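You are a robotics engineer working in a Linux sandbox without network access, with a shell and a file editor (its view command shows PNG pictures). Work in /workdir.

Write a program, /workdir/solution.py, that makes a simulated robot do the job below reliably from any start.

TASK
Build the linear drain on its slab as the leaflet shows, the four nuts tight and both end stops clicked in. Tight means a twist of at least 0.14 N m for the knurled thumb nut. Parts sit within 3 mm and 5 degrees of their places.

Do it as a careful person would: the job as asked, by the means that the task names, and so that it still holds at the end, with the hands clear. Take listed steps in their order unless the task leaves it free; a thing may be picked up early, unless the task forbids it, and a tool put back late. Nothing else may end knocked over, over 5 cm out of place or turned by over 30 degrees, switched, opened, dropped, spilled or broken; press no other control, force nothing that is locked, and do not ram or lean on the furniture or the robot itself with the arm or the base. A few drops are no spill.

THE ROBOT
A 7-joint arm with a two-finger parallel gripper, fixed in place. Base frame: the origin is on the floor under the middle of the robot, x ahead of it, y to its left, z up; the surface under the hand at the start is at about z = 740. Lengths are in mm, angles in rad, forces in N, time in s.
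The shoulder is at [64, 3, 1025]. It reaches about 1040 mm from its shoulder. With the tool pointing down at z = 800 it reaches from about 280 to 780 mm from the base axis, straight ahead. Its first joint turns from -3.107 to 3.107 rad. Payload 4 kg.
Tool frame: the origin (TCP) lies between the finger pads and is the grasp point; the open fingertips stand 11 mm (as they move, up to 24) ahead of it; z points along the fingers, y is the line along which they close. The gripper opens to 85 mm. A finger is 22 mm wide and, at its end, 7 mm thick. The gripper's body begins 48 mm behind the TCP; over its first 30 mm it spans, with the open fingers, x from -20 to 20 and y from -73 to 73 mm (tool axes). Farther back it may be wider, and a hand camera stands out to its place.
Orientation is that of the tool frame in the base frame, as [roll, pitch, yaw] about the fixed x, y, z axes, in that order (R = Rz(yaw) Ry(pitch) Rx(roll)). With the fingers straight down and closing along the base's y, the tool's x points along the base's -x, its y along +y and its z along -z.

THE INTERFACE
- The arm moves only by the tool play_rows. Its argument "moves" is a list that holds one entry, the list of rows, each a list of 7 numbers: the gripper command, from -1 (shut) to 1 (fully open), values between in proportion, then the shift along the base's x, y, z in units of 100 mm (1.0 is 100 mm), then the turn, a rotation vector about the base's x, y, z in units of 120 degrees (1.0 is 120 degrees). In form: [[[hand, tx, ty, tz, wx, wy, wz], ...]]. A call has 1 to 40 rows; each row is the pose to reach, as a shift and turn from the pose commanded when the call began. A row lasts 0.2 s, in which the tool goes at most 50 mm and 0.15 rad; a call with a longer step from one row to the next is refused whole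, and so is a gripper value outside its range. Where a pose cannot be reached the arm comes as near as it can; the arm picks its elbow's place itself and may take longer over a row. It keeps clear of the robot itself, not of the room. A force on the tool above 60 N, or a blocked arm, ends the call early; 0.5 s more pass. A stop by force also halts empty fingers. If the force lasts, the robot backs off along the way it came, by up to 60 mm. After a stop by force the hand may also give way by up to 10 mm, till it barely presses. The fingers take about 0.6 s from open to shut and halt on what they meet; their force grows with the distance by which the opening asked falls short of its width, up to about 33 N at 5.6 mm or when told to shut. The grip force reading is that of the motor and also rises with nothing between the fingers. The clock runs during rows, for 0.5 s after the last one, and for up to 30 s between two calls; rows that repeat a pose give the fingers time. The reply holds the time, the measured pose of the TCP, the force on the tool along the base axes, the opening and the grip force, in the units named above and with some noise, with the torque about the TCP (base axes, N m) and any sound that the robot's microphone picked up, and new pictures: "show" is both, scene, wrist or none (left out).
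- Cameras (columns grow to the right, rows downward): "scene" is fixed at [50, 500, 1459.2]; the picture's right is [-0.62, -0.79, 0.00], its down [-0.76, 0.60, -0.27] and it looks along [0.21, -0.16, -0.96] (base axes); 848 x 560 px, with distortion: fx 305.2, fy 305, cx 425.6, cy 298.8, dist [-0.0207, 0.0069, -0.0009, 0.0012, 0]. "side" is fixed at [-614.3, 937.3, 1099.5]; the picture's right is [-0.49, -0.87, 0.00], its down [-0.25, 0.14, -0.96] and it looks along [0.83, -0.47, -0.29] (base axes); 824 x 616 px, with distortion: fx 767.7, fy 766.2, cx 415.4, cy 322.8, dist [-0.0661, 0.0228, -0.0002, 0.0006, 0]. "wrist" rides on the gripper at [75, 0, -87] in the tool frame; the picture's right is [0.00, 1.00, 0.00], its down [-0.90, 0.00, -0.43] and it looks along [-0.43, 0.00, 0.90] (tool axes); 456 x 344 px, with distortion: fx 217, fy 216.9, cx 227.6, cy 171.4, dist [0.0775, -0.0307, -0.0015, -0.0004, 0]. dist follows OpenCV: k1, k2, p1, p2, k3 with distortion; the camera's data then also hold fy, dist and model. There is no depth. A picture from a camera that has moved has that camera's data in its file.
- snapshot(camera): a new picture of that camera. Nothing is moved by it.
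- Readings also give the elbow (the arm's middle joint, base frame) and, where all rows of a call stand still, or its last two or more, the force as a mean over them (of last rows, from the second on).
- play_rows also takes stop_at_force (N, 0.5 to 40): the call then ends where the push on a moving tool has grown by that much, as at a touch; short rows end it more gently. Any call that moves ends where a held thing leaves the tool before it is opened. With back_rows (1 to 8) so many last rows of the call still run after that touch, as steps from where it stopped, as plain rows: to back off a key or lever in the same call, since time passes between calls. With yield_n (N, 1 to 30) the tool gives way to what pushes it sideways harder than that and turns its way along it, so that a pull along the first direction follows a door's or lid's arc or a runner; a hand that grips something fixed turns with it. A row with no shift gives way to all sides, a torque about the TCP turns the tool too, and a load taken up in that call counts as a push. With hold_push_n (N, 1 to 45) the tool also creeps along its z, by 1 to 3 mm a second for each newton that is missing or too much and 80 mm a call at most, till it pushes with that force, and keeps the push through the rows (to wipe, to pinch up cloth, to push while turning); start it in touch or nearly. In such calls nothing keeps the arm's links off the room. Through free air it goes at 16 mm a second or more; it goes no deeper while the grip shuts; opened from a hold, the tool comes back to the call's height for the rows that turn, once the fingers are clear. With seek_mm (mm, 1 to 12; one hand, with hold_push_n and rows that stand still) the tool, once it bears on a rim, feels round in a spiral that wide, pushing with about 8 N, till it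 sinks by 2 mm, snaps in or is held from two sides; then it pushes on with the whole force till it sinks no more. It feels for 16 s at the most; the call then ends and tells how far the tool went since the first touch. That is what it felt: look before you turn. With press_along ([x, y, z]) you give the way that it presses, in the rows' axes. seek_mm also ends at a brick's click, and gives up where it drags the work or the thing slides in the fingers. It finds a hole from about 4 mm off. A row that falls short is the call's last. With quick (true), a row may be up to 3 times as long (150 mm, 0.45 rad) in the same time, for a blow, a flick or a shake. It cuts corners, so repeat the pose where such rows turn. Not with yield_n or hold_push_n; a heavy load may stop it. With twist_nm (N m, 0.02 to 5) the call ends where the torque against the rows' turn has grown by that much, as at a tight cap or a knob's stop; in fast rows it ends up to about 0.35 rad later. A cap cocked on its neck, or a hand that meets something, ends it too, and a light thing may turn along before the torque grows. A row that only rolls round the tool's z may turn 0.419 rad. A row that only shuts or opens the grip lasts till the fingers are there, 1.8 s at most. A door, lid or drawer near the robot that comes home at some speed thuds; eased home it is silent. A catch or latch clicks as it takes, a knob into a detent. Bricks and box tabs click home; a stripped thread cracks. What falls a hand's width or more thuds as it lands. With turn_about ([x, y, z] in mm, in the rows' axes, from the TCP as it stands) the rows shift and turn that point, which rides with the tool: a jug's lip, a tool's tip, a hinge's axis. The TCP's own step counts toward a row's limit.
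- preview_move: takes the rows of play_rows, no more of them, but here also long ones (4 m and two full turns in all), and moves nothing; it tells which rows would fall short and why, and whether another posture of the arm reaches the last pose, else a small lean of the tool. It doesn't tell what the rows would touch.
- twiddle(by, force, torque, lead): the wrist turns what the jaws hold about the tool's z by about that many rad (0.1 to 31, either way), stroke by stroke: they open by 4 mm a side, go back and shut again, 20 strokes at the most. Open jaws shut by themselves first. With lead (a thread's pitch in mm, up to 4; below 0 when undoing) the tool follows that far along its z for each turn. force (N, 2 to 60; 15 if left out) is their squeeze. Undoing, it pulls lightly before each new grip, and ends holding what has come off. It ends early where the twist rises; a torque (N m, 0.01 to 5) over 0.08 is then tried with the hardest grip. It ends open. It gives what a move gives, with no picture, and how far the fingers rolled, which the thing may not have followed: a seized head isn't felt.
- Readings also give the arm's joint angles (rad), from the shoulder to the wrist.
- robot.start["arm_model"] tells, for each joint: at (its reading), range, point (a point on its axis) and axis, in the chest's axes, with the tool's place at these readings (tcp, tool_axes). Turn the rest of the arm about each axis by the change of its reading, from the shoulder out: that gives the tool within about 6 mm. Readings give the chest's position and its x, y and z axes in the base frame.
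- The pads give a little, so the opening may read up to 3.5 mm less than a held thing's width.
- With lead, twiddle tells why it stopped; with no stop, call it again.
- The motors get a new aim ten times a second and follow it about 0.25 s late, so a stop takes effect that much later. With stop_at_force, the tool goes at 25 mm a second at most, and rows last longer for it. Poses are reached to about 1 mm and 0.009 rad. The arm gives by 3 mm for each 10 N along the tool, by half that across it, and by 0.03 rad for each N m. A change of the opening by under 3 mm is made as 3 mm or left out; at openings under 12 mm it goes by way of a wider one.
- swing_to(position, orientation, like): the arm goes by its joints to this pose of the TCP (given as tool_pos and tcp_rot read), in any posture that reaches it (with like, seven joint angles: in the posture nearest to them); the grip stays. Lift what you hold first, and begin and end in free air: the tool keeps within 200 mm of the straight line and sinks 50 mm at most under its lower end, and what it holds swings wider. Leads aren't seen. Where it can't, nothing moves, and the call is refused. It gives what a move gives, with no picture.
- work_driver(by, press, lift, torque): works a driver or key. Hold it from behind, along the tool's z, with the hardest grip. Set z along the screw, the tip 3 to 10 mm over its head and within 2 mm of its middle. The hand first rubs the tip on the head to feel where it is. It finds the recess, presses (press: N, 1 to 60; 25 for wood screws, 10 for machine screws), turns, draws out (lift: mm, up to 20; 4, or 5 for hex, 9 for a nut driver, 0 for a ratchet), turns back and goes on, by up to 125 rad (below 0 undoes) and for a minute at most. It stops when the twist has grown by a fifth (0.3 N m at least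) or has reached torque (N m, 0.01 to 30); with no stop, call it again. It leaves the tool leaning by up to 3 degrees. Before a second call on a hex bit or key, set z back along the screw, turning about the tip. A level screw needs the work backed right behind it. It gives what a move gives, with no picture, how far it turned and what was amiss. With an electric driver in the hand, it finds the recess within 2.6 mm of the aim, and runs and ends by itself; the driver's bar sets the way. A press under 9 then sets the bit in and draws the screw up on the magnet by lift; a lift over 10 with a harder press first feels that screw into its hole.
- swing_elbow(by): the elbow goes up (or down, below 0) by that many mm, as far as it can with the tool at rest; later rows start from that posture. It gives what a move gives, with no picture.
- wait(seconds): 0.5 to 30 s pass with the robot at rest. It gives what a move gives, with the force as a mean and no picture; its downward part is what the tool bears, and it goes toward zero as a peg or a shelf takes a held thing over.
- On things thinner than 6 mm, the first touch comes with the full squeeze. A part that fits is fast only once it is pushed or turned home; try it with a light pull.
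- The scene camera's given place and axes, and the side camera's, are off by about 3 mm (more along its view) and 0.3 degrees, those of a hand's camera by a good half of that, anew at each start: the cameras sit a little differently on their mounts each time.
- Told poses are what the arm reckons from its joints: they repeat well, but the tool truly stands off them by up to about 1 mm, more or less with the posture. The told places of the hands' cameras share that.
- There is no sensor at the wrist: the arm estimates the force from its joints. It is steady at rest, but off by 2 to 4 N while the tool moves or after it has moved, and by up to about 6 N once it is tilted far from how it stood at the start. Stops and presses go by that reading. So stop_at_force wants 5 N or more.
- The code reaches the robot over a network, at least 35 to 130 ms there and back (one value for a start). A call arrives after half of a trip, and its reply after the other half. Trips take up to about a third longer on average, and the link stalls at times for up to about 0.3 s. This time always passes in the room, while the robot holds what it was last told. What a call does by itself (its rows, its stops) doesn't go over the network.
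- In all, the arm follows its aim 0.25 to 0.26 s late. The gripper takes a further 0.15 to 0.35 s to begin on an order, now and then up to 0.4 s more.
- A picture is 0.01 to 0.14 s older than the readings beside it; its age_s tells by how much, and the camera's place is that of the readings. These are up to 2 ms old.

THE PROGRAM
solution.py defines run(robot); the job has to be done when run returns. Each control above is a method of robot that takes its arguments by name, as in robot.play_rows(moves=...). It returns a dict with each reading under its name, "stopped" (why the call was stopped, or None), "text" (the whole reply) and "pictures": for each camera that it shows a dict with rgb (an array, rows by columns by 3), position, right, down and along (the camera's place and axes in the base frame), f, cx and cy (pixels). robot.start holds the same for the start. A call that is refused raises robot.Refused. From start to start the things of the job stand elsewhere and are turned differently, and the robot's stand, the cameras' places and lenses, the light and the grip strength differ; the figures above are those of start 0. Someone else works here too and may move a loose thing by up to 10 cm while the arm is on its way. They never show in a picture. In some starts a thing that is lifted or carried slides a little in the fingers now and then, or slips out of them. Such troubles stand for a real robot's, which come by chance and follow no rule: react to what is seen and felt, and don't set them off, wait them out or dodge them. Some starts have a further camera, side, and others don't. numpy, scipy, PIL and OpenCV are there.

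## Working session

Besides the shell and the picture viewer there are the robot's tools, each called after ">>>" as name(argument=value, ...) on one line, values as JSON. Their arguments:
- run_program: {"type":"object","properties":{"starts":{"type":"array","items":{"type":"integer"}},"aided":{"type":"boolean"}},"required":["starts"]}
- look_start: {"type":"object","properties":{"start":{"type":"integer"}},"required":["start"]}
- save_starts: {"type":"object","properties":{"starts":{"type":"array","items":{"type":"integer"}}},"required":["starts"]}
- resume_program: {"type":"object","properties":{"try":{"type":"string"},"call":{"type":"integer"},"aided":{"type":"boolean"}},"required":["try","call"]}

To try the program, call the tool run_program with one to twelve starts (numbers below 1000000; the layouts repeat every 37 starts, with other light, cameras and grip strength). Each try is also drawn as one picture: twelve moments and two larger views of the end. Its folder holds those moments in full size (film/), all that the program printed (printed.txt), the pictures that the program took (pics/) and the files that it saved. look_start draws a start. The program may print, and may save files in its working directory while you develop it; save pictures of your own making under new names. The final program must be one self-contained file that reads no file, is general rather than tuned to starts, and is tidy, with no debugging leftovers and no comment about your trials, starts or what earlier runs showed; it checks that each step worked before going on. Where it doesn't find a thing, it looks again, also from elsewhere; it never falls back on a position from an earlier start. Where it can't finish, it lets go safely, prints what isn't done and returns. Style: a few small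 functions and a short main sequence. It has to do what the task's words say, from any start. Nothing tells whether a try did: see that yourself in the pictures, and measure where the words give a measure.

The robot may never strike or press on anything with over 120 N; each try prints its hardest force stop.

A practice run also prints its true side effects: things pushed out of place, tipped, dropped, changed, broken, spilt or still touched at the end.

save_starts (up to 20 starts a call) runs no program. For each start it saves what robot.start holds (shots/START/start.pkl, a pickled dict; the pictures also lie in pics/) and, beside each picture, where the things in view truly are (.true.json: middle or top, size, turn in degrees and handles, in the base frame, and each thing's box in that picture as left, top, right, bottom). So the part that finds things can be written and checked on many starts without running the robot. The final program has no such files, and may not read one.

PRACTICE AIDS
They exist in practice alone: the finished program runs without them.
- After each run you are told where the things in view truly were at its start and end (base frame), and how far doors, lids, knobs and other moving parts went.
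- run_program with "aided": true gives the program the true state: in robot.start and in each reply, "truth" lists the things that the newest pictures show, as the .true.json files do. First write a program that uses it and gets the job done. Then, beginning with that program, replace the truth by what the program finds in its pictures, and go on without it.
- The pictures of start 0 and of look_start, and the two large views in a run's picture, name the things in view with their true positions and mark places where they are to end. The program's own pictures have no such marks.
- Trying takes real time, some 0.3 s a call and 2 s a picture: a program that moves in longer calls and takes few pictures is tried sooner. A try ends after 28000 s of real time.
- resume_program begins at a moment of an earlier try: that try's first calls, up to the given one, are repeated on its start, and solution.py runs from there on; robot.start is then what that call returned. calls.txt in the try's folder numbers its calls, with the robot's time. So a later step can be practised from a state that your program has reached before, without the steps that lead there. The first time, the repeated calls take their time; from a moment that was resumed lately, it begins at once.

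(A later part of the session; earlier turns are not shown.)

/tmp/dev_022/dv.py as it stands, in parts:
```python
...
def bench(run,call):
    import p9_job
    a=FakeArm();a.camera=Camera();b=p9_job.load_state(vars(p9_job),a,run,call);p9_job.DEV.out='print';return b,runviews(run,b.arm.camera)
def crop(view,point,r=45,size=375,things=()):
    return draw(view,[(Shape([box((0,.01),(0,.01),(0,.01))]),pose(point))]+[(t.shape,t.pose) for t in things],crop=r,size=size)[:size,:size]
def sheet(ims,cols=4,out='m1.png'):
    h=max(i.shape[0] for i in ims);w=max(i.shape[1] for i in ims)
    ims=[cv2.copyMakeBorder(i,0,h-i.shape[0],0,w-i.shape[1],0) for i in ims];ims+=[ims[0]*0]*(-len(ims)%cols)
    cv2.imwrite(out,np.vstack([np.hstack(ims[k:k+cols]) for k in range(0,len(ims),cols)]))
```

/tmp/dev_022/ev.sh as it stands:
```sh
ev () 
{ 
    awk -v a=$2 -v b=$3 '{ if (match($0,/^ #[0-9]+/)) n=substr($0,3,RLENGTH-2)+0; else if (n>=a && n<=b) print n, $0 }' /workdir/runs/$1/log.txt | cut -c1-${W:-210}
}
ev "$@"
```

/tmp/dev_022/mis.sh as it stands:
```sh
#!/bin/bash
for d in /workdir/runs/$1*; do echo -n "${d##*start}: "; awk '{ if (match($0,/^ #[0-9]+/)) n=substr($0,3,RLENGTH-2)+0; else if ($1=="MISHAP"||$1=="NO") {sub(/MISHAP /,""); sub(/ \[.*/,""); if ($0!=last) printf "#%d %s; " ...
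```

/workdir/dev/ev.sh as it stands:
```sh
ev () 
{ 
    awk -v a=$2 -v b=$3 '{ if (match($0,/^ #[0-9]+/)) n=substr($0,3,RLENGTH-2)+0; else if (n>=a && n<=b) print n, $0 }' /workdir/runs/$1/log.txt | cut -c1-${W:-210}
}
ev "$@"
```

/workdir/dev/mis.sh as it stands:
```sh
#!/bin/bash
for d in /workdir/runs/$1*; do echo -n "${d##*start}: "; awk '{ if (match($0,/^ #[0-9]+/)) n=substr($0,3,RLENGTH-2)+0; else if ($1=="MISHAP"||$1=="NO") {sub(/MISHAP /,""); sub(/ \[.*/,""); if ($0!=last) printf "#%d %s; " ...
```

>>> run_program(starts=[111,112,113,114,115,116,117,118,119,120,121,122])

```text
start 111: the program ran to its end; ended at 1848 s after 528 calls; force stops 0; side effects: none; picture: runs/023_start111/film.png
truly, at the start (base frame, mm): outlet seal middle [312.0, 330.0, 763.0], turned 62.0 degrees; height sleeve middle [231.0, 237.0, 768.0], turned 31.0 degrees; height sleeve middle [282.0, 209.0, 768.0], turned -45.0 degrees; height sleeve middle [305.0, 170.0, 768.0], turned -62.0 degrees; height sleeve middle [368.0, 113.0, 768.0], turned 87.0 degrees; drain channel middle [-81.0, 747.0, 779.0], turned 43.0 degrees; support bridge middle [451.0, 298.0, 766.0], turned -45.0 degrees; support bridge middle [520.0, 234.0, 760.0], turned 90.0 degrees; odour trap middle [382.0, 269.0, 765.0], turned -45.0 degrees; hair sieve middle [435.0, 216.0, 767.0], turned -45.0 degrees; tile carrier middle [2.0, 659.0, 756.0], turned 43.0 degrees; stone strip middle [435.0, 428.0, 758.0], turned 45.0 degrees; stone strip middle [488.0, 375.0, 758.0], turned 45.0 degrees; stone strip middle [549.0, 299.0, 758.0], turned -38.0 degrees; knurled thumb nut middle [276.0, 282.0, 766.0], turned -45.0 degrees; knurled thumb nut middle [334.0, 236.0, 763.0], turned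 11.0 degrees
truly, at the end (base frame, mm): outlet seal middle [183.0, 524.0, 779.0], turned 74.0 degrees; height sleeve middle [284.0, 504.0, 776.0], turned 37.0 degrees; height sleeve middle [84.0, 543.0, 776.0], turned -3.0 degrees; height sleeve middle [204.0, 423.0, 776.0], turned -25.0 degrees; height sleeve middle [164.0, 623.0, 776.0], turned 146.0 degrees; drain channel middle [183.0, 523.0, 795.0], turned 135.0 degrees; support bridge middle [233.0, 474.0, 809.0], turned -45.0 degrees; support bridge middle [133.0, 573.0, 809.0], turned 135.0 degrees; odour trap middle [183.0, 523.0, 790.0], turned -36.0 degrees; hair sieve middle [183.0, 524.0, 803.0], turned -15.0 degrees; tile carrier middle [182.0, 524.0, 823.0], turned 135.0 degrees; stone strip middle [183.0, 522.0, 829.0], turned 135.0 degrees; stone strip middle [125.0, 581.0, 829.0], turned 135.0 degrees; stone strip middle [241.0, 466.0, 829.0], turned 135.0 degrees; knurled thumb nut middle [204.0, 423.0, 809.0], turned -64.0 degrees; knurled thumb nut middle [164.0, 624.0, 809.0], turned -31.0 degrees
The drain is built.

start 112: the program ran to its end; ended at 2148 s after 658 calls; force stops 0; side effects: none; picture: runs/023_start112/film.png
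truly, at the start (base frame, mm): outlet seal middle [470.0, 180.0, 763.0], turned -45.0 degrees; height sleeve middle [485.0, 266.0, 756.0], turned 73.0 degrees; height sleeve middle [424.0, 67.0, 768.0], turned -45.0 degrees; height sleeve middle [504.0, -29.0, 768.0], turned -128.0 degrees; height sleeve middle [604.0, 33.0, 756.0], turned -175.0 degrees; drain channel middle [56.0, 600.0, 779.0], turned 44.0 degrees; support bridge middle [593.0, 157.0, 766.0], turned -45.0 degrees; support bridge middle [632.0, 117.0, 766.0], turned -45.0 degrees; odour trap middle [366.0, 98.0, 765.0], turned -161.0 degrees; hair sieve middle [576.0, 74.0, 767.0], turned -45.0 degrees; tile carrier middle [191.0, 568.0, 756.0], turned -140.0 degrees; stone strip middle [576.0, 286.0, 758.0], turned 45.0 degrees; stone strip middle [629.0, 233.0, 758.0], turned 45.0 degrees; stone strip middle [682.0, 180.0, 758.0], turned 45.0 degrees; knurled thumb nut middle [418.0, 141.0, 766.0], turned -45.0 degrees; knurled thumb nut middle [457.0, 101.0, 766.0], turned -45.0 degrees
truly, at the end (base frame, mm): outlet seal middle [325.0, 382.0, 779.0], turned -16.0 degrees; height sleeve middle [305.0, 482.0, 776.0], turned 153.0 degrees; height sleeve middle [346.0, 280.0, 776.0], turned -17.0 degrees; height sleeve middle [426.0, 361.0, 776.0], turned -94.0 degrees; height sleeve middle [226.0, 401.0, 776.0], turned -95.0 degrees; drain channel middle [325.0, 382.0, 795.0], turned 135.0 degrees; support bridge middle [275.0, 432.0, 809.0], turned -45.0 degrees; support bridge middle [375.0, 332.0, 809.0], turned -45.0 degrees; odour trap middle [325.0, 381.0, 790.0], turned -136.0 degrees; hair sieve middle [325.0, 380.0, 803.0], turned 10.0 degrees; tile carrier middle [325.0, 383.0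, 823.0], turned -45.0 degrees; stone strip middle [383.0, 325.0, 829.0], turned -45.0 degrees; stone strip middle [268.0, 440.0, 829.0], turned 135.0 degrees; stone strip middle [325.0, 383.0, 829.0], turned 135.0 degrees; knurled thumb nut middle [345.0, 281.0, 809.0], turned -38.0 degrees; knurled thumb nut middle [426.0, 362.0, 809.0], turned -36.0 degrees
The drain is built.

start 113: the program ran to its end; ended at 1859 s after 520 calls; force stops 0; side effects: none; picture: runs/023_start113/film.png
truly, at the start (base frame, mm): outlet seal middle [400.0, 322.0, 763.0], turned -45.0 degrees; height sleeve middle [286.0, 261.0, 768.0], turned 7.0 degrees; height sleeve middle [453.0, 107.0, 768.0], turned -64.0 degrees; height sleeve middle [422.0, 414.0, 756.0], turned -96.0 degrees; height sleeve middle [389.0, 194.0, 768.0], turned -41.0 degrees; drain channel middle [-14.0, 751.0, 779.0], turned 44.0 degrees; support bridge middle [522.0, 298.0, 766.0], turned -45.0 degrees; support bridge middle [561.0, 259.0, 766.0], turned -45.0 degrees; odour trap middle [453.0, 269.0, 765.0], turned -45.0 degrees; hair sieve middle [519.0, 192.0, 767.0], turned 45.0 degrees; tile carrier middle [32.0, 638.0, 756.0], turned -135.0 degrees; stone strip middle [506.0, 428.0, 758.0], turned 45.0 degrees; stone strip middle [559.0, 375.0, 758.0], turned 45.0 degrees; stone strip middle [612.0, 322.0, 758.0], turned 45.0 degrees; knurled thumb nut middle [347.0, 282.0, 766.0], turned -45.0 degrees; knurled thumb nut middle [387.0, 243.0, 766.0], turned -45.0 degrees
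truly, at the end (base frame, mm): outlet seal middle [254.0, 523.0, 779.0], turned -27.0 degrees; height sleeve middle [275.0, 424.0, 776.0], turned 15.0 degrees; height sleeve middle [354.0, 504.0, 776.0], turned -27.0 degrees; height sleeve middle [154.0, 543.0, 776.0], turned -13.0 degrees; height sleeve middle [234.0, 624.0, 776.0], turned 10.0 degrees; drain channel middle [254.0, 524.0, 795.0], turned 135.0 degrees; support bridge middle [303.0, 475.0, 809.0], turned -45.0 degrees; support bridge middle [205.0, 573.0, 809.0], turned -45.0 degrees; odour trap middle [254.0, 524.0, 790.0], turned -31.0 degrees; hair sieve middle [254.0, 525.0, 803.0], turned 77.0 degrees; tile carrier middle [253.0, 524.0, 823.0], turned -45.0 degrees; stone strip middle [195.0, 582.0, 829.0], turned 135.0 degrees; stone strip middle [312.0, 466.0, 829.0], turned 135.0 degrees; stone strip middle [254.0, 523.0, 829.0], turned 135.0 degrees; knurled thumb nut middle [355.0, 503.0, 809.0], turned -52.0 degrees; knurled thumb nut middle [274.0, 423.0, 809.0], turned -37.0 degrees
The drain is built.

start 114: the program ran to its end; ended at 2293 s after 729 calls; force stops 0; side effects: none; picture: runs/023_start114/film.png
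truly, at the start (base frame, mm): outlet seal middle [435.0, 286.0, 763.0], turned -45.0 degrees; height sleeve middle [603.0, 148.0, 748.0], turned 44.0 degrees; height sleeve middle [435.0, 124.0, 768.0], turned -93.0 degrees; height sleeve middle [303.0, 253.0, 748.0], turned -138.0 degrees; height sleeve middle [361.0, 156.0, 756.0], turned -57.0 degrees; drain channel middle [28.0, 728.0, 779.0], turned 44.0 degrees; support bridge middle [557.0, 263.0, 766.0], turned -45.0 degrees; support bridge middle [597.0, 223.0, 766.0], turned -45.0 degrees; odour trap middle [488.0, 233.0, 765.0], turned -45.0 degrees; hair sieve middle [541.0, 180.0, 767.0], turned -45.0 degrees; tile carrier middle [112.0, 641.0, 756.0], turned 44.0 degrees; stone strip middle [541.0, 392.0, 758.0], turned 45.0 degrees; stone strip middle [594.0, 339.0, 758.0], turned 45.0 degrees; stone strip middle [647.0, 286.0, 758.0], turned 45.0 degrees; knurled thumb nut middle [383.0, 247.0, 766.0], turned -45.0 degrees; knurled thumb nut middle [422.0, 207.0, 766.0], turned -45.0 degrees
truly, at the end (base frame, mm): outlet seal middle [291.0, 489.0, 779.0], turned -21.0 degrees; height sleeve middle [271.0, 588.0, 776.0], turned -74.0 degrees; height sleeve middle [391.0, 467.0, 776.0], turned -45.0 degrees; height sleeve middle [191.0, 508.0, 776.0], turned -91.0 degrees; height sleeve middle [310.0, 388.0, 776.0], turned -27.0 degrees; drain channel middle [291.0, 489.0, 795.0], turned 135.0 degrees; support bridge middle [241.0, 538.0, 809.0], turned -45.0 degrees; support bridge middle [340.0, 439.0, 809.0], turned -45.0 degrees; odour trap middle [291.0, 488.0, 790.0], turned -30.0 degrees; hair sieve middle [291.0, 488.0, 803.0], turned -3.0 degrees; tile carrier middle [290.0, 489.0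, 823.0], turned 135.0 degrees; stone strip middle [291.0, 487.0, 829.0], turned 136.0 degrees; stone strip middle [233.0, 546.0, 829.0], turned 135.0 degrees; stone strip middle [347.0, 432.0, 829.0], turned 135.0 degrees; knurled thumb nut middle [310.0, 387.0, 809.0], turned -49.0 degrees; knurled thumb nut middle [391.0, 468.0, 809.0], turned -47.0 degrees
The drain is built.

start 115: the program ran to its end; ended at 1999 s after 595 calls; force stops 0; side effects: none; picture: runs/023_start115/film.png
truly, at the start (base frame, mm): outlet seal middle [506.0, 216.0, 763.0], turned -45.0 degrees; height sleeve middle [564.0, 373.0, 748.0], turned 42.0 degrees; height sleeve middle [414.0, 165.0, 768.0], turned -136.0 degrees; height sleeve middle [499.0, 63.0, 768.0], turned -45.0 degrees; height sleeve middle [453.0, 63.0, 756.0], turned -135.0 degrees; drain channel middle [124.0, 673.0, 779.0], turned 44.0 degrees; support bridge middle [628.0, 192.0, 766.0], turned -45.0 degrees; support bridge middle [650.0, 168.0, 766.0], turned -54.0 degrees; odour trap middle [559.0, 163.0, 765.0], turned -45.0 degrees; hair sieve middle [643.0, 65.0, 759.0], turned 0.0 degrees; tile carrier middle [207.0, 587.0, 756.0], turned 44.0 degrees; stone strip middle [612.0, 322.0, 758.0], turned 45.0 degrees; stone strip middle [665.0, 269.0, 758.0], turned 45.0 degrees; stone strip middle [718.0, 216.0, 758.0], turned 45.0 degrees; knurled thumb nut middle [453.0, 176.0, 766.0], turned -45.0 degrees; knurled thumb nut middle [493.0, 136.0, 766.0], turned -45.0 degrees
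truly, at the end (base frame, mm): outlet seal middle [361.0, 417.0, 779.0], turned -7.0 degrees; height sleeve middle [261.0, 436.0, 776.0], turned 104.0 degrees; height sleeve middle [461.0, 397.0, 776.0], turned -122.0 degrees; height sleeve middle [381.0, 317.0, 776.0], turned -12.0 degrees; height sleeve middle [341.0, 517.0, 776.0], turned -90.0 degrees; drain channel middle [361.0, 417.0, 795.0], turned 135.0 degrees; support bridge middle [311.0, 466.0, 809.0], turned -45.0 degrees; support bridge middle [411.0, 368.0, 809.0], turned -45.0 degrees; odour trap middle [361.0, 417.0, 790.0], turned -26.0 degrees; hair sieve middle [361.0, 416.0, 803.0], turned 62.0 degrees; tile carrier middle [361.0, 416.0, 823.0], turned 135.0 degrees; stone strip middle [305.0, 471.0, 829.0], turned 135.0 degrees; stone strip middle [419.0, 359.0, 829.0], turned 135.0 degrees; stone strip middle [361.0, 415.0, 829.0], turned 135.0 degrees; knurled thumb nut middle [260.0, 436.0, 809.0], turned -27.0 degrees; knurled thumb nut middle [461.0, 397.0, 809.0], turned -38.0 degrees
The drain is built.

start 116: the program ran to its end; ended at 2155 s after 681 calls; force stops 0; side effects: none; picture: runs/023_start116/film.png
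truly, at the start (base frame, mm): outlet seal middle [470.0, 322.0, 763.0], turned -45.0 degrees; height sleeve middle [328.0, 274.0, 748.0], turned -120.0 degrees; height sleeve middle [414.0, 202.0, 768.0], turned -34.0 degrees; height sleeve middle [702.0, 242.0, 748.0], turned 49.0 degrees; height sleeve middle [520.0, 117.0, 768.0], turned -115.0 degrees; drain channel middle [59.0, 760.0, 779.0], turned 47.0 degrees; support bridge middle [622.0, 177.0, 748.0], turned -32.0 degrees; support bridge middle [632.0, 259.0, 766.0], turned -45.0 degrees; odour trap middle [414.0, 159.0, 759.0], turned -44.0 degrees; hair sieve middle [576.0, 216.0, 767.0], turned -45.0 degrees; tile carrier middle [147.0, 677.0, 756.0], turned 47.0 degrees; stone strip middle [576.0, 428.0, 758.0], turned 45.0 degrees; stone strip middle [629.0, 375.0, 758.0], turned 45.0 degrees; stone strip middle [682.0, 322.0, 758.0], turned 45.0 degrees; knurled thumb nut middle [418.0, 282.0, 766.0], turned -45.0 degrees; knurled thumb nut middle [457.0, 243.0, 766.0], turned -45.0 degrees
truly, at the end (base frame, mm): outlet seal middle [325.0, 524.0, 779.0], turned -30.0 degrees; height sleeve middle [306.0, 624.0, 776.0], turned 138.0 degrees; height sleeve middle [345.0, 423.0, 776.0], turned -17.0 degrees; height sleeve middle [226.0, 543.0, 776.0], turned 106.0 degrees; height sleeve middle [426.0, 503.0, 776.0], turned -76.0 degrees; drain channel middle [325.0, 524.0, 795.0], turned 135.0 degrees; support bridge middle [276.0, 574.0, 809.0], turned 135.0 degrees; support bridge middle [375.0, 475.0, 809.0], turned -45.0 degrees; odour trap middle [325.0, 524.0, 790.0], turned -94.0 degrees; hair sieve middle [325.0, 523.0, 803.0], turned -3.0 degrees; tile carrier middle [326.0, 525.0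, 823.0], turned 135.0 degrees; stone strip middle [383.0, 467.0, 829.0], turned 135.0 degrees; stone strip middle [326.0, 525.0, 829.0], turned 135.0 degrees; stone strip middle [268.0, 582.0, 829.0], turned 135.0 degrees; knurled thumb nut middle [225.0, 543.0, 809.0], turned -38.0 degrees; knurled thumb nut middle [345.0, 423.0, 809.0], turned -30.0 degrees
The drain is built.

start 117: the program ran to its end; ended at 2112 s after 631 calls; force stops 0; side effects: none; picture: runs/023_start117/film.png
truly, at the start (base frame, mm): outlet seal middle [576.0, 286.0, 763.0], turned -45.0 degrees; height sleeve middle [517.0, 177.0, 768.0], turned -164.0 degrees; height sleeve middle [521.0, 117.0, 748.0], turned -47.0 degrees; height sleeve middle [595.0, 385.0, 748.0], turned 46.0 degrees; height sleeve middle [680.0, 109.0, 756.0], turned 126.0 degrees; drain channel middle [224.0, 753.0, 777.0], turned -136.0 degrees; support bridge middle [699.0, 263.0, 766.0], turned -45.0 degrees; support bridge middle [738.0, 223.0, 766.0], turned -45.0 degrees; odour trap middle [629.0, 233.0, 765.0], turned -45.0 degrees; hair sieve middle [682.0, 180.0, 767.0], turned -45.0 degrees; tile carrier middle [251.0, 634.0, 756.0], turned 44.0 degrees; stone strip middle [682.0, 392.0, 758.0], turned 45.0 degrees; stone strip middle [735.0, 339.0, 758.0], turned 45.0 degrees; stone strip middle [788.0, 286.0, 758.0], turned 45.0 degrees; knurled thumb nut middle [524.0, 247.0, 766.0], turned -45.0 degrees; knurled thumb nut middle [564.0, 207.0, 766.0], turned -45.0 degrees
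truly, at the end (base frame, mm): outlet seal middle [431.0, 487.0, 779.0], turned -25.0 degrees; height sleeve middle [531.0, 468.0, 776.0], turned -134.0 degrees; height sleeve middle [410.0, 588.0, 776.0], turned -165.0 degrees; height sleeve middle [331.0, 508.0, 776.0], turned -125.0 degrees; height sleeve middle [452.0, 388.0, 776.0], turned 164.0 degrees; drain channel middle [430.0, 488.0, 795.0], turned -45.0 degrees; support bridge middle [381.0, 537.0, 809.0], turned -45.0 degrees; support bridge middle [480.0, 438.0, 809.0], turned -45.0 degrees; odour trap middle [431.0, 488.0, 790.0], turned -17.0 degrees; hair sieve middle [431.0, 487.0, 803.0], turned -5.0 degrees; tile carrier middle [431.0, 488.0, 823.0], turned 135.0 degrees; stone strip middle [490.0, 430.0, 829.0], turned 136.0 degrees; stone strip middle [431.0, 488.0, 829.0], turned 135.0 degrees; stone strip middle [373.0, 546.0, 829.0], turned 135.0 degrees; knurled thumb nut middle [532.0, 468.0, 809.0], turned -44.0 degrees; knurled thumb nut middle [451.0, 387.0, 809.0], turned -43.0 degrees
The drain is built.

start 118: the program ran to its end; ended at 1969 s after 582 calls; force stops 0; side effects: none; picture: runs/023_start118/film.png
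truly, at the start (base frame, mm): outlet seal middle [523.0, 267.0, 763.0], turned 140.0 degrees; height sleeve middle [436.0, 197.0, 768.0], turned -71.0 degrees; height sleeve middle [431.0, 124.0, 748.0], turned 136.0 degrees; height sleeve middle [519.0, 100.0, 768.0], turned -18.0 degrees; height sleeve middle [590.0, 47.0, 768.0], turned -169.0 degrees; drain channel middle [127.0, 676.0, 779.0], turned 45.0 degrees; support bridge middle [663.0, 228.0, 766.0], turned -45.0 degrees; support bridge middle [703.0, 188.0, 766.0], turned -45.0 degrees; odour trap middle [594.0, 198.0, 765.0], turned -45.0 degrees; hair sieve middle [689.0, 86.0, 757.0], turned -141.0 degrees; tile carrier middle [212.0, 591.0, 756.0], turned 45.0 degrees; stone strip middle [647.0, 357.0, 758.0], turned 45.0 degrees; stone strip middle [700.0, 304.0, 758.0], turned 45.0 degrees; stone strip middle [783.0, 219.0, 757.0], turned -43.0 degrees; knurled thumb nut middle [474.0, 225.0, 763.0], turned -14.0 degrees; knurled thumb nut middle [528.0, 172.0, 766.0], turned -45.0 degrees
truly, at the end (base frame, mm): outlet seal middle [396.0, 452.0, 779.0], turned 172.0 degrees; height sleeve middle [496.0, 433.0, 776.0], turned -58.0 degrees; height sleeve middle [296.0, 473.0, 776.0], turned -77.0 degrees; height sleeve middle [416.0, 353.0, 776.0], turned 12.0 degrees; height sleeve middle [376.0, 553.0, 776.0], turned -109.0 degrees; drain channel middle [396.0, 453.0, 795.0], turned 135.0 degrees; support bridge middle [445.0, 404.0, 809.0], turned -46.0 degrees; support bridge middle [347.0, 503.0, 809.0], turned -45.0 degrees; odour trap middle [396.0, 453.0, 790.0], turned -19.0 degrees; hair sieve middle [396.0, 454.0, 803.0], turned -144.0 degrees; tile carrier middle [397.0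, 453.0, 823.0], turned 135.0 degrees; stone strip middle [455.0, 396.0, 829.0], turned 134.0 degrees; stone strip middle [341.0, 511.0, 829.0], turned 135.0 degrees; stone strip middle [397.0, 454.0, 829.0], turned -45.0 degrees; knurled thumb nut middle [296.0, 472.0, 809.0], turned -54.0 degrees; knurled thumb nut middle [497.0, 433.0, 809.0], turned -39.0 degrees
The drain is built.

start 119: the program ran to its end; ended at 1246 s after 457 calls; force stops 0; side effects: none; picture: runs/023_start119/film.png
truly, at the start (base frame, mm): outlet seal middle [435.0, 286.0, 763.0], turned -45.0 degrees; height sleeve middle [476.0, 103.0, 768.0], turned -34.0 degrees; height sleeve middle [388.0, 173.0, 768.0], turned -45.0 degrees; height sleeve middle [599.0, 374.0, 768.0], turned -43.0 degrees; height sleeve middle [512.0, 82.0, 756.0], turned -162.0 degrees; drain channel middle [41.0, 740.0, 779.0], turned 46.0 degrees; support bridge middle [557.0, 263.0, 766.0], turned -45.0 degrees; support bridge middle [597.0, 223.0, 766.0], turned -45.0 degrees; odour trap middle [488.0, 233.0, 765.0], turned -45.0 degrees; hair sieve middle [541.0, 180.0, 767.0], turned -45.0 degrees; tile carrier middle [127.0, 657.0, 756.0], turned 46.0 degrees; stone strip middle [541.0, 392.0, 758.0], turned 45.0 degrees; stone strip middle [583.0, 330.0, 758.0], turned 134.0 degrees; stone strip middle [647.0, 286.0, 758.0], turned 45.0 degrees; knurled thumb nut middle [383.0, 247.0, 766.0], turned -45.0 degrees; knurled thumb nut middle [422.0, 207.0, 766.0], turned -45.0 degrees
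truly, at the end (base frame, mm): outlet seal middle [309.0, 455.0, 784.0], turned -29.0 degrees; height sleeve middle [476.0, 103.0, 768.0], turned -34.0 degrees; height sleeve middle [388.0, 173.0, 768.0], turned -45.0 degrees; height sleeve middle [599.0, 374.0, 768.0], turned -43.0 degrees; height sleeve middle [512.0, 82.0, 756.0], turned -162.0 degrees; drain channel middle [41.0, 740.0, 779.0], turned 46.0 degrees; support bridge middle [557.0, 263.0, 766.0], turned -45.0 degrees; support bridge middle [597.0, 223.0, 766.0], turned -45.0 degrees; odour trap middle [488.0, 233.0, 765.0], turned -45.0 degrees; hair sieve middle [541.0, 180.0, 767.0], turned -45.0 degrees; tile carrier middle [127.0, 657.0, 756.0], turned 46.0 degrees; stone strip middle [541.0, 392.0, 758.0], turned 45.0 degrees; stone strip middle [583.0, 330.0, 758.0], turned 134.0 degrees; stone strip middle [647.0, 286.0, 758.0], turned 45.0 degrees; knurled thumb nut middle [383.0, 247.0, 766.0], turned -45.0 degrees; knurled thumb nut middle [422.0, 207.0, 766.0], turned -45.0 degrees
Stopped, as no seal is to be seen. Not done: seal, sleeve, sleeve, sleeve, sleeve, channel, nut, nut, nut, nut, end stop, end stop, trap, sieve, bridge, bridge, carrier, strip, strip, strip.

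start 120: the program ran to its end; ended at 1809 s after 509 calls; force stops 0; side effects: none; picture: runs/023_start120/film.png
truly, at the start (base frame, mm): outlet seal middle [422.0, 350.0, 763.0], turned -43.0 degrees; height sleeve middle [317.0, 339.0, 748.0], turned -133.0 degrees; height sleeve middle [645.0, 273.0, 748.0], turned 47.0 degrees; height sleeve middle [409.0, 213.0, 768.0], turned 133.0 degrees; height sleeve middle [581.0, 207.0, 748.0], turned -128.0 degrees; drain channel middle [27.0, 797.0, 779.0], turned 44.0 degrees; support bridge middle [454.0, 155.0, 766.0], turned 154.0 degrees; support bridge middle [586.0, 293.0, 766.0], turned -43.0 degrees; odour trap middle [477.0, 299.0, 765.0], turned -43.0 degrees; hair sieve middle [532.0, 248.0, 767.0], turned -43.0 degrees; tile carrier middle [110.0, 710.0, 756.0], turned 44.0 degrees; stone strip middle [524.0, 460.0, 758.0], turned 47.0 degrees; stone strip middle [579.0, 409.0, 758.0], turned 47.0 degrees; stone strip middle [634.0, 357.0, 758.0], turned 47.0 degrees; knurled thumb nut middle [371.0, 309.0, 766.0], turned -43.0 degrees; knurled thumb nut middle [412.0, 270.0, 766.0], turned -43.0 degrees
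truly, at the end (base frame, mm): outlet seal middle [290.0, 558.0, 779.0], turned -15.0 degrees; height sleeve middle [190.0, 578.0, 776.0], turned -105.0 degrees; height sleeve middle [310.0, 457.0, 776.0], turned 124.0 degrees; height sleeve middle [390.0, 538.0, 776.0], turned 168.0 degrees; height sleeve middle [270.0, 659.0, 776.0], turned 4.0 degrees; drain channel middle [290.0, 557.0, 795.0], turned 135.0 degrees; support bridge middle [339.0, 508.0, 809.0], turned 135.0 degrees; support bridge middle [240.0, 607.0, 809.0], turned -45.0 degrees; odour trap middle [290.0, 558.0, 790.0], turned -35.0 degrees; hair sieve middle [290.0, 557.0, 803.0], turned -11.0 degrees; tile carrier middle [289.0, 558.0, 823.0], turned 135.0 degrees; stone strip middle [289.0, 557.0, 829.0], turned 135.0 degrees; stone strip middle [232.0, 615.0, 829.0], turned 135.0 degrees; stone strip middle [347.0, 500.0, 829.0], turned 136.0 degrees; knurled thumb nut middle [189.0, 578.0, 809.0], turned -43.0 degrees; knurled thumb nut middle [310.0, 458.0, 809.0], turned -51.0 degrees
The drain is built.

start 121: the program ran to its end; ended at 2040 s after 610 calls; force stops 0; side effects: none; picture: runs/023_start121/film.png
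truly, at the start (base frame, mm): outlet seal middle [435.0, 286.0, 763.0], turned -45.0 degrees; height sleeve middle [341.0, 153.0, 748.0], turned 118.0 degrees; height sleeve middle [321.0, 272.0, 748.0], turned 49.0 degrees; height sleeve middle [297.0, 228.0, 748.0], turned 63.0 degrees; height sleeve middle [657.0, 201.0, 748.0], turned 48.0 degrees; drain channel middle [47.0, 732.0, 779.0], turned 45.0 degrees; support bridge middle [557.0, 263.0, 766.0], turned -45.0 degrees; support bridge middle [597.0, 223.0, 766.0], turned -45.0 degrees; odour trap middle [488.0, 233.0, 765.0], turned -45.0 degrees; hair sieve middle [565.0, 163.0, 767.0], turned 71.0 degrees; tile carrier middle [132.0, 648.0, 756.0], turned 45.0 degrees; stone strip middle [541.0, 392.0, 758.0], turned 45.0 degrees; stone strip middle [594.0, 339.0, 758.0], turned 45.0 degrees; stone strip middle [647.0, 286.0, 758.0], turned 45.0 degrees; knurled thumb nut middle [383.0, 247.0, 766.0], turned -45.0 degrees; knurled thumb nut middle [422.0, 207.0, 766.0], turned -45.0 degrees
truly, at the end (base frame, mm): outlet seal middle [290.0, 487.0, 779.0], turned -26.0 degrees; height sleeve middle [390.0, 467.0, 776.0], turned -137.0 degrees; height sleeve middle [310.0, 387.0, 776.0], turned 2.0 degrees; height sleeve middle [270.0, 587.0, 776.0], turned -150.0 degrees; height sleeve middle [190.0, 508.0, 776.0], turned 54.0 degrees; drain channel middle [290.0, 486.0, 795.0], turned 135.0 degrees; support bridge middle [240.0, 536.0, 809.0], turned -45.0 degrees; support bridge middle [339.0, 437.0, 809.0], turned -45.0 degrees; odour trap middle [290.0, 486.0, 790.0], turned 0.0 degrees; hair sieve middle [290.0, 486.0, 803.0], turned 106.0 degrees; tile carrier middle [289.0, 487.0, 823.0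], turned 135.0 degrees; stone strip middle [347.0, 429.0, 829.0], turned 135.0 degrees; stone strip middle [232.0, 545.0, 829.0], turned 134.0 degrees; stone strip middle [290.0, 487.0, 829.0], turned 134.0 degrees; knurled thumb nut middle [391.0, 468.0, 809.0], turned -43.0 degrees; knurled thumb nut middle [310.0, 387.0, 809.0], turned -45.0 degrees
The drain is built.

start 122: the program ran to its end; ended at 1741 s after 467 calls; force stops 0; side effects: none; picture: runs/023_start122/film.png
truly, at the start (base frame, mm): outlet seal middle [506.0, 357.0, 763.0], turned -45.0 degrees; height sleeve middle [419.0, 284.0, 768.0], turned -45.0 degrees; height sleeve middle [459.0, 244.0, 768.0], turned -45.0 degrees; height sleeve middle [508.0, 170.0, 768.0], turned 168.0 degrees; height sleeve middle [554.0, 124.0, 756.0], turned -11.0 degrees; drain channel middle [99.0, 806.0, 779.0], turned 45.0 degrees; support bridge middle [628.0, 334.0, 766.0], turned -45.0 degrees; support bridge middle [686.0, 277.0, 766.0], turned 137.0 degrees; odour trap middle [559.0, 304.0, 765.0], turned -45.0 degrees; hair sieve middle [612.0, 251.0, 767.0], turned -45.0 degrees; tile carrier middle [184.0, 721.0, 756.0], turned 45.0 degrees; stone strip middle [593.0, 468.0, 758.0], turned 119.0 degrees; stone strip middle [665.0, 410.0, 758.0], turned 45.0 degrees; stone strip middle [718.0, 357.0, 758.0], turned 45.0 degrees; knurled thumb nut middle [453.0, 317.0, 766.0], turned -45.0 degrees; knurled thumb nut middle [493.0, 278.0, 766.0], turned -45.0 degrees
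truly, at the end (base frame, mm): outlet seal middle [361.0, 559.0, 779.0], turned -29.0 degrees; height sleeve middle [460.0, 539.0, 776.0], turned -29.0 degrees; height sleeve middle [380.0, 459.0, 776.0], turned -10.0 degrees; height sleeve middle [341.0, 659.0, 776.0], turned -163.0 degrees; height sleeve middle [261.0, 579.0, 776.0], turned 52.0 degrees; drain channel middle [361.0, 559.0, 795.0], turned 135.0 degrees; support bridge middle [312.0, 609.0, 809.0], turned -45.0 degrees; support bridge middle [410.0, 511.0, 809.0], turned 135.0 degrees; odour trap middle [361.0, 560.0, 790.0], turned -30.0 degrees; hair sieve middle [360.0, 559.0, 803.0], turned -5.0 degrees; tile carrier middle [361.0, 561.0, 823.0], turned 135.0 degrees; stone strip middle [419.0, 503.0, 829.0], turned 135.0 degrees; stone strip middle [361.0, 561.0, 829.0], turned 135.0 degrees; stone strip middle [304.0, 618.0, 829.0], turned 135.0 degrees; knurled thumb nut middle [341.0, 659.0, 809.0], turned -53.0 degrees; knurled thumb nut middle [461.0, 539.0, 809.0], turned -34.0 degrees
The drain is built.
```

```bash
cd /workdir/dev; ./mis.sh 023 | cut -c1-420; W=170 bash ev.sh 023_start119 31 90 | grep -v -e heard | sed -E 's/z\[-?0\. -?0\. 1\.\] //' | head -60
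```

```text
111: 
112: #405 the carrier is not in the fingers; #465 the carrier is not fast in its seat; +++
113: 
114: #305 the end stop is not in the fingers; #447 the bridge does not go into its seat; #548 the strip is not in the fingers; +#575 NO GRASP <strip; #582 the strip is not in the fingers; #588 NO GRASP <strip; #679 there is no way to grip the strip; 
115: #506 the carrier is not fast in its seat; 
116: #66 NO GRASP <sleeve; #315 the end stop is not fast in its seat; #321 the end stop has moved; +++
117: #453 the carrier is not in the fingers; #459 NO GRASP <carrier; #466 the carrier is not in the fingers; #472 NO GRASP <carrier; #545 the strip is not in the fingers; 
118: #560 NO GRASP <strip; 
119: #40 the seal is not in the fingers; #88 no seal is to be seen; ++++++++
120: 
121: #40 the seal is not in the fingers; #408 the trap is not in the fingers; 
122: 
31 found sleeve [597.68 375.71 768.32] 0.49 <sleeve [597.9 374.5 768.3] x-2.2 s0.85>
31 found sleeve [387.68 172.71 768.32] 0.49 <sleeve [388.3 173. 768.2] x-3.5 s0.92>
31 found sleeve [475.18 102.71 768.32] 0.47 <sleeve [476.3 102.9 768.3] x136.3 s0.94>
31 found sleeve [513.68 81.71 754.91] 0.46 <sleeve [512.6 82.1 755.] x79.6 s0.81>
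31 found sieve [541.88 181.19 768.32] 0.50 <sieve [540.5 180.8 767.3] x159.9 s0.79>
31 found sieve [530.24 173.43 768.32] 0.25 <sieve [540.4 180.7 767.2] x32.1 s0.79>
31 found sieve [530.24 188.95 768.32] 0.17 <sieve [540.5 180.8 767.2] x35.0 s0.80>
31 found sieve [549.64 169.55 768.32] 0.11 <sieve [540.5 180.8 767.2] x30.3 s0.80>
31 found sieve [549.64 192.83 768.32] 0.07 <sieve [540.5 180.8 767.2] x1.8 s0.79>
31 found sieve [557.4 181.19 768.32] 0.05 <sieve [544.3 182.7 770.3] z[0.63 0.03 -0.77] x-179.1 s0.45>
31 found bridge [566.18 270.71 768.32] 0.47 <bridge [557. 263.2 765.9] x135.2 s0.83>
31 found bridge [590.68 218.21 768.32] 0.46 <bridge [597. 223.9 766.] x135.2 s0.83>
31 found strip [550.98 401.91 762.32] 0.47 <strip [540.2 392.3 756.] x45.0 s0.94>
31 found strip [570.48 339.51 762.32] 0.49 <strip [582.8 328.8 758.3] x134.4 s0.84>
31 found strip [636.78 277.11 762.32] 0.50 <strip [646.6 286.8 758.] x45.2 s0.97>
31 found trap [485.92 233.49 768.32] 0.50 <trap [487.7 233.1 765.5] x7.4 s0.95>
31 found seal [430.18 296.63 767.32] 0.20 <seal [434.6 286.5 763.2] x-64.3 s0.84>
31 found end stop [517.18 302.21 768.32] 0.33 <end stop [516.8 302. 768.4] x134.6 s0.75>
31 found end stop [461.18 165.71 768.32] 0.28 <end stop [456.4 169.9 777.8] z[0.91 -0.41 -0.] x66.1 s0.27>
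31 found end stop [380.68 246.21 768.32] 0.26 <end stop [372.7 247.3 777.8] z[0.7 -0.72 -0.] x44.3 s0.28>
31 found end stop [482.18 347.71 768.32] 0.21 <end stop [477.6 341.6 768.3] x135.0 s0.87>
31 found end stop [398.18 344.21 754.91] 0.21 <end stop [406.7 338.8 743.9] z[-0.71 0.7 -0.] x-44.7 s0.46>
31 found end stop [454.18 400.21 754.91] 0.20 <end stop [435.5 386.7 775.5] x135.3 s0.37>
31 found end stop [503.18 123.71 768.32] 0.18 <end stop [496.6 126.3 777.8] z[0.6 0.8 -0.] x143.3 s0.29>
31 found end stop [657.18 417.71 754.91] 0.17 <end stop [663.6 424.4 754.9] x40.0 s0.60>
31 found end stop [503.18 284.71 768.32] 0.15 <end stop [516.8 302. 768.4] x134.6 s0.75>
31 found end stop [293.18 179.71 754.91] 0.15 <end stop [0. 0. 0.] x0.0 s0.00>
31 found end stop [604.68 477.21 754.91] 0.14 <end stop [620.4 474. 754.9] x42.1 s0.59>
31 found nut [461.18 165.71 768.32] 0.17 <nut [461.6 168.1 766.3] x-33.6 s0.87>
31 found nut [380.68 246.21 768.32] 0.16 <nut [382.4 246.8 766.3] x-1.3 s0.84>
31 found nut [422.68 204.21 768.32] 0.16 <nut [422.1 207.2 766.2] x-30.6 s0.86>
31 found nut [499.68 123.71 768.32] 0.14 <nut [501.4 128.7 766.3] x-0.7 s0.81>
31 STATE 31 built 0 loose 20 cpu 59
33 refit <trap [487.7 234.1 765.7] x9.1 s0.96> [-0.05 0.98 0.19 0. 0. 1.66]
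33 anew <seal [434.7 286.6 763.2] x-65.0 s0.80> <seal [434.7 286.6 763.2] z[-0. -0. 1.] x-2.0 s0.81>
33 refit <seal [434.7 286.6 763.2] x-65.0 s0.80> [0.14 0.13 0.05 0. 0. -0.74]
33 refit <nut [382.8 247.1 766.3] x-1.9 s0.80> [0.4 0.37 0.05 0. 0. -0.56]
33 building <seal [434.7 286.6 763.2] x-65.0 s0.80> 0.01 23 23 39.99 60.25
35 refit <seal [434.8 286.6 763.2] x-63.0 s0.78> [0.04 -0.02 -0.04 -0. -0. 1.96]
35 refit <seal [434.7 286.6 763.1] x-63.1 s0.84> [-0.03 -0.01 -0.06 0. 0. -0.06]
40 MISHAP the seal is not in the fingers
44 relocated [-0.28 0.27 0.08 -0. -0. 0.02] 0.68
46 inspected seal [0.19 0.12 0.07 -0.05] 0.39
48 inspected seal [-2.75 -0.81 -0.01 0.] 0.43
52 found seal [300.94 470.91 775.49] 0.42 <seal [310.9 452. 786.1] z[0.54 -0.84 -0.] x122.9 s0.51>
52 found seal [300.94 465.29 796.01] 0.30 <seal [310.4 449.9 795.5] z[0.69 -0.67 0.27] x-39.8 s0.50>
52 found seal [306.56 448.43 774.54] 0.18 <seal [310.8 445.5 789.5] z[0.48 -0.84 0.26] x-61.2 s0.52>
52 found seal [413.34 358.51 753.91] 0.14 <seal [429.4 376.4 787.5] z[-0.74 0.67 -0.] x-42.3 s0.22>
52 found seal [284.08 487.77 775.45] 0.12 <seal [302.6 485.2 806.7] z[0.78 0.59 0.21] x32.4 s0.38>
52 found seal [463.92 409.09 753.91] 0.11 <seal [476. 407. 771.1] z[0.11 -0.39 0.92] x-65.7 s0.23>
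52 found seal [205.4 268.59 753.91] 0.09 <seal [0. 0. 0.] x0.0 s0.00>
52 found seal [413.34 369.75 774.54] 0.09 <seal [429.4 376.4 787.5] z[-0.74 0.67 -0.] x-42.2 s0.23>
52 found seal [323.42 465.29 774.54] 0.07 <seal [310.5 449.8 795.2] z[0.69 -0.67 0.27] x-38.4 s0.50>
76 found seal [452.66 386.55 753.91] 0.15 <seal [452.1 373.1 763.5] z[-0.7 0.69 0.17] x137.9 s0.33>
76 found seal [121.08 572.01 753.91] 0.13 <seal [121.1 586.2 772.2] z[0.73 -0.68 0.07] x-60.1 s0.48>
76 found seal [194.14 645.07 753.91] 0.11 <seal [190.9 656.9 767.] z[0.73 -0.69 -0.] x-133.5 s0.32>
76 found seal [368.36 296.63 753.91] 0.09 <seal [375.7 295.5 767.5] z[-0.7 0.69 0.17] x136.6 s0.37>
76 found seal [137.94 588.87 753.91] 0.09 <seal [128.8 594.2 771.] z[0.72 -0.68 0.08] x-70.9 s0.41>
76 found seal [435.8 369.69 753.91] 0.09 <seal [447.9 369.7 776.9] z[-0.72 0.7 -0.] x-44.2 s0.27>
76 found seal [211. 661.93 753.91] 0.07 <seal [186.8 652.2 767.] z[-0.74 0.67 -0.] x-42.3 s0.31>
```

```bash
cd /workdir/dev; W=170 bash ev.sh 023_start119 86 88 | grep seal | tail -10;  cat > t46.py <<'E'
from dv import *
from p9_job import *
b,V=bench('023_start119',31)
cs=[44,46,48,50,52,78,80,82,84,86,88,33]
sheet([crop(V[c],(305,462,784) if c!=33 else (434,286,763),70) for c in cs],4)
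E
python3 t46.py
```

```text
88 found seal [300.92 470.85 775.49] 0.44 <seal [309.5 454.9 784.7] z[0.28 -0.56 0.78] x-68.9 s0.64>
88 found seal [300.92 465.23 796.01] 0.31 <seal [309.5 454.3 783.6] z[0.21 -0.4 0.89] x-63.3 s0.51>
88 found seal [306.54 448.37 774.54] 0.19 <seal [308.3 456.8 779.4] z[0.15 -0.39 0.91] x-63.2 s0.54>
88 found seal [284.06 487.71 775.45] 0.13 <seal [292.7 488.9 777.9] z[-0. -0. 1.] x-3.3 s0.42>
88 found seal [447.04 386.55 753.91] 0.13 <seal [448.7 381.8 767.] z[-0.71 0.7 -0.] x-44.4 s0.25>
88 found seal [362.74 296.63 753.91] 0.11 <seal [371.8 292.8 763.1] z[-0.7 0.69 0.17] x135.1 s0.39>
88 found seal [132.32 583.25 753.91] 0.10 <seal [125.2 590.1 767.] z[0.74 -0.67 -0.] x-132.0 s0.34>
88 found seal [188.52 639.45 753.91] 0.09 <seal [168.2 633.4 767.] z[-0.75 0.67 -0.] x-41.8 s0.31>
88 found seal [463.9 403.41 753.91] 0.08 <seal [453.2 386.2 767.] z[-0.71 0.7 -0.] x-44.3 s0.25>
88 MISHAP no seal is to be seen
```

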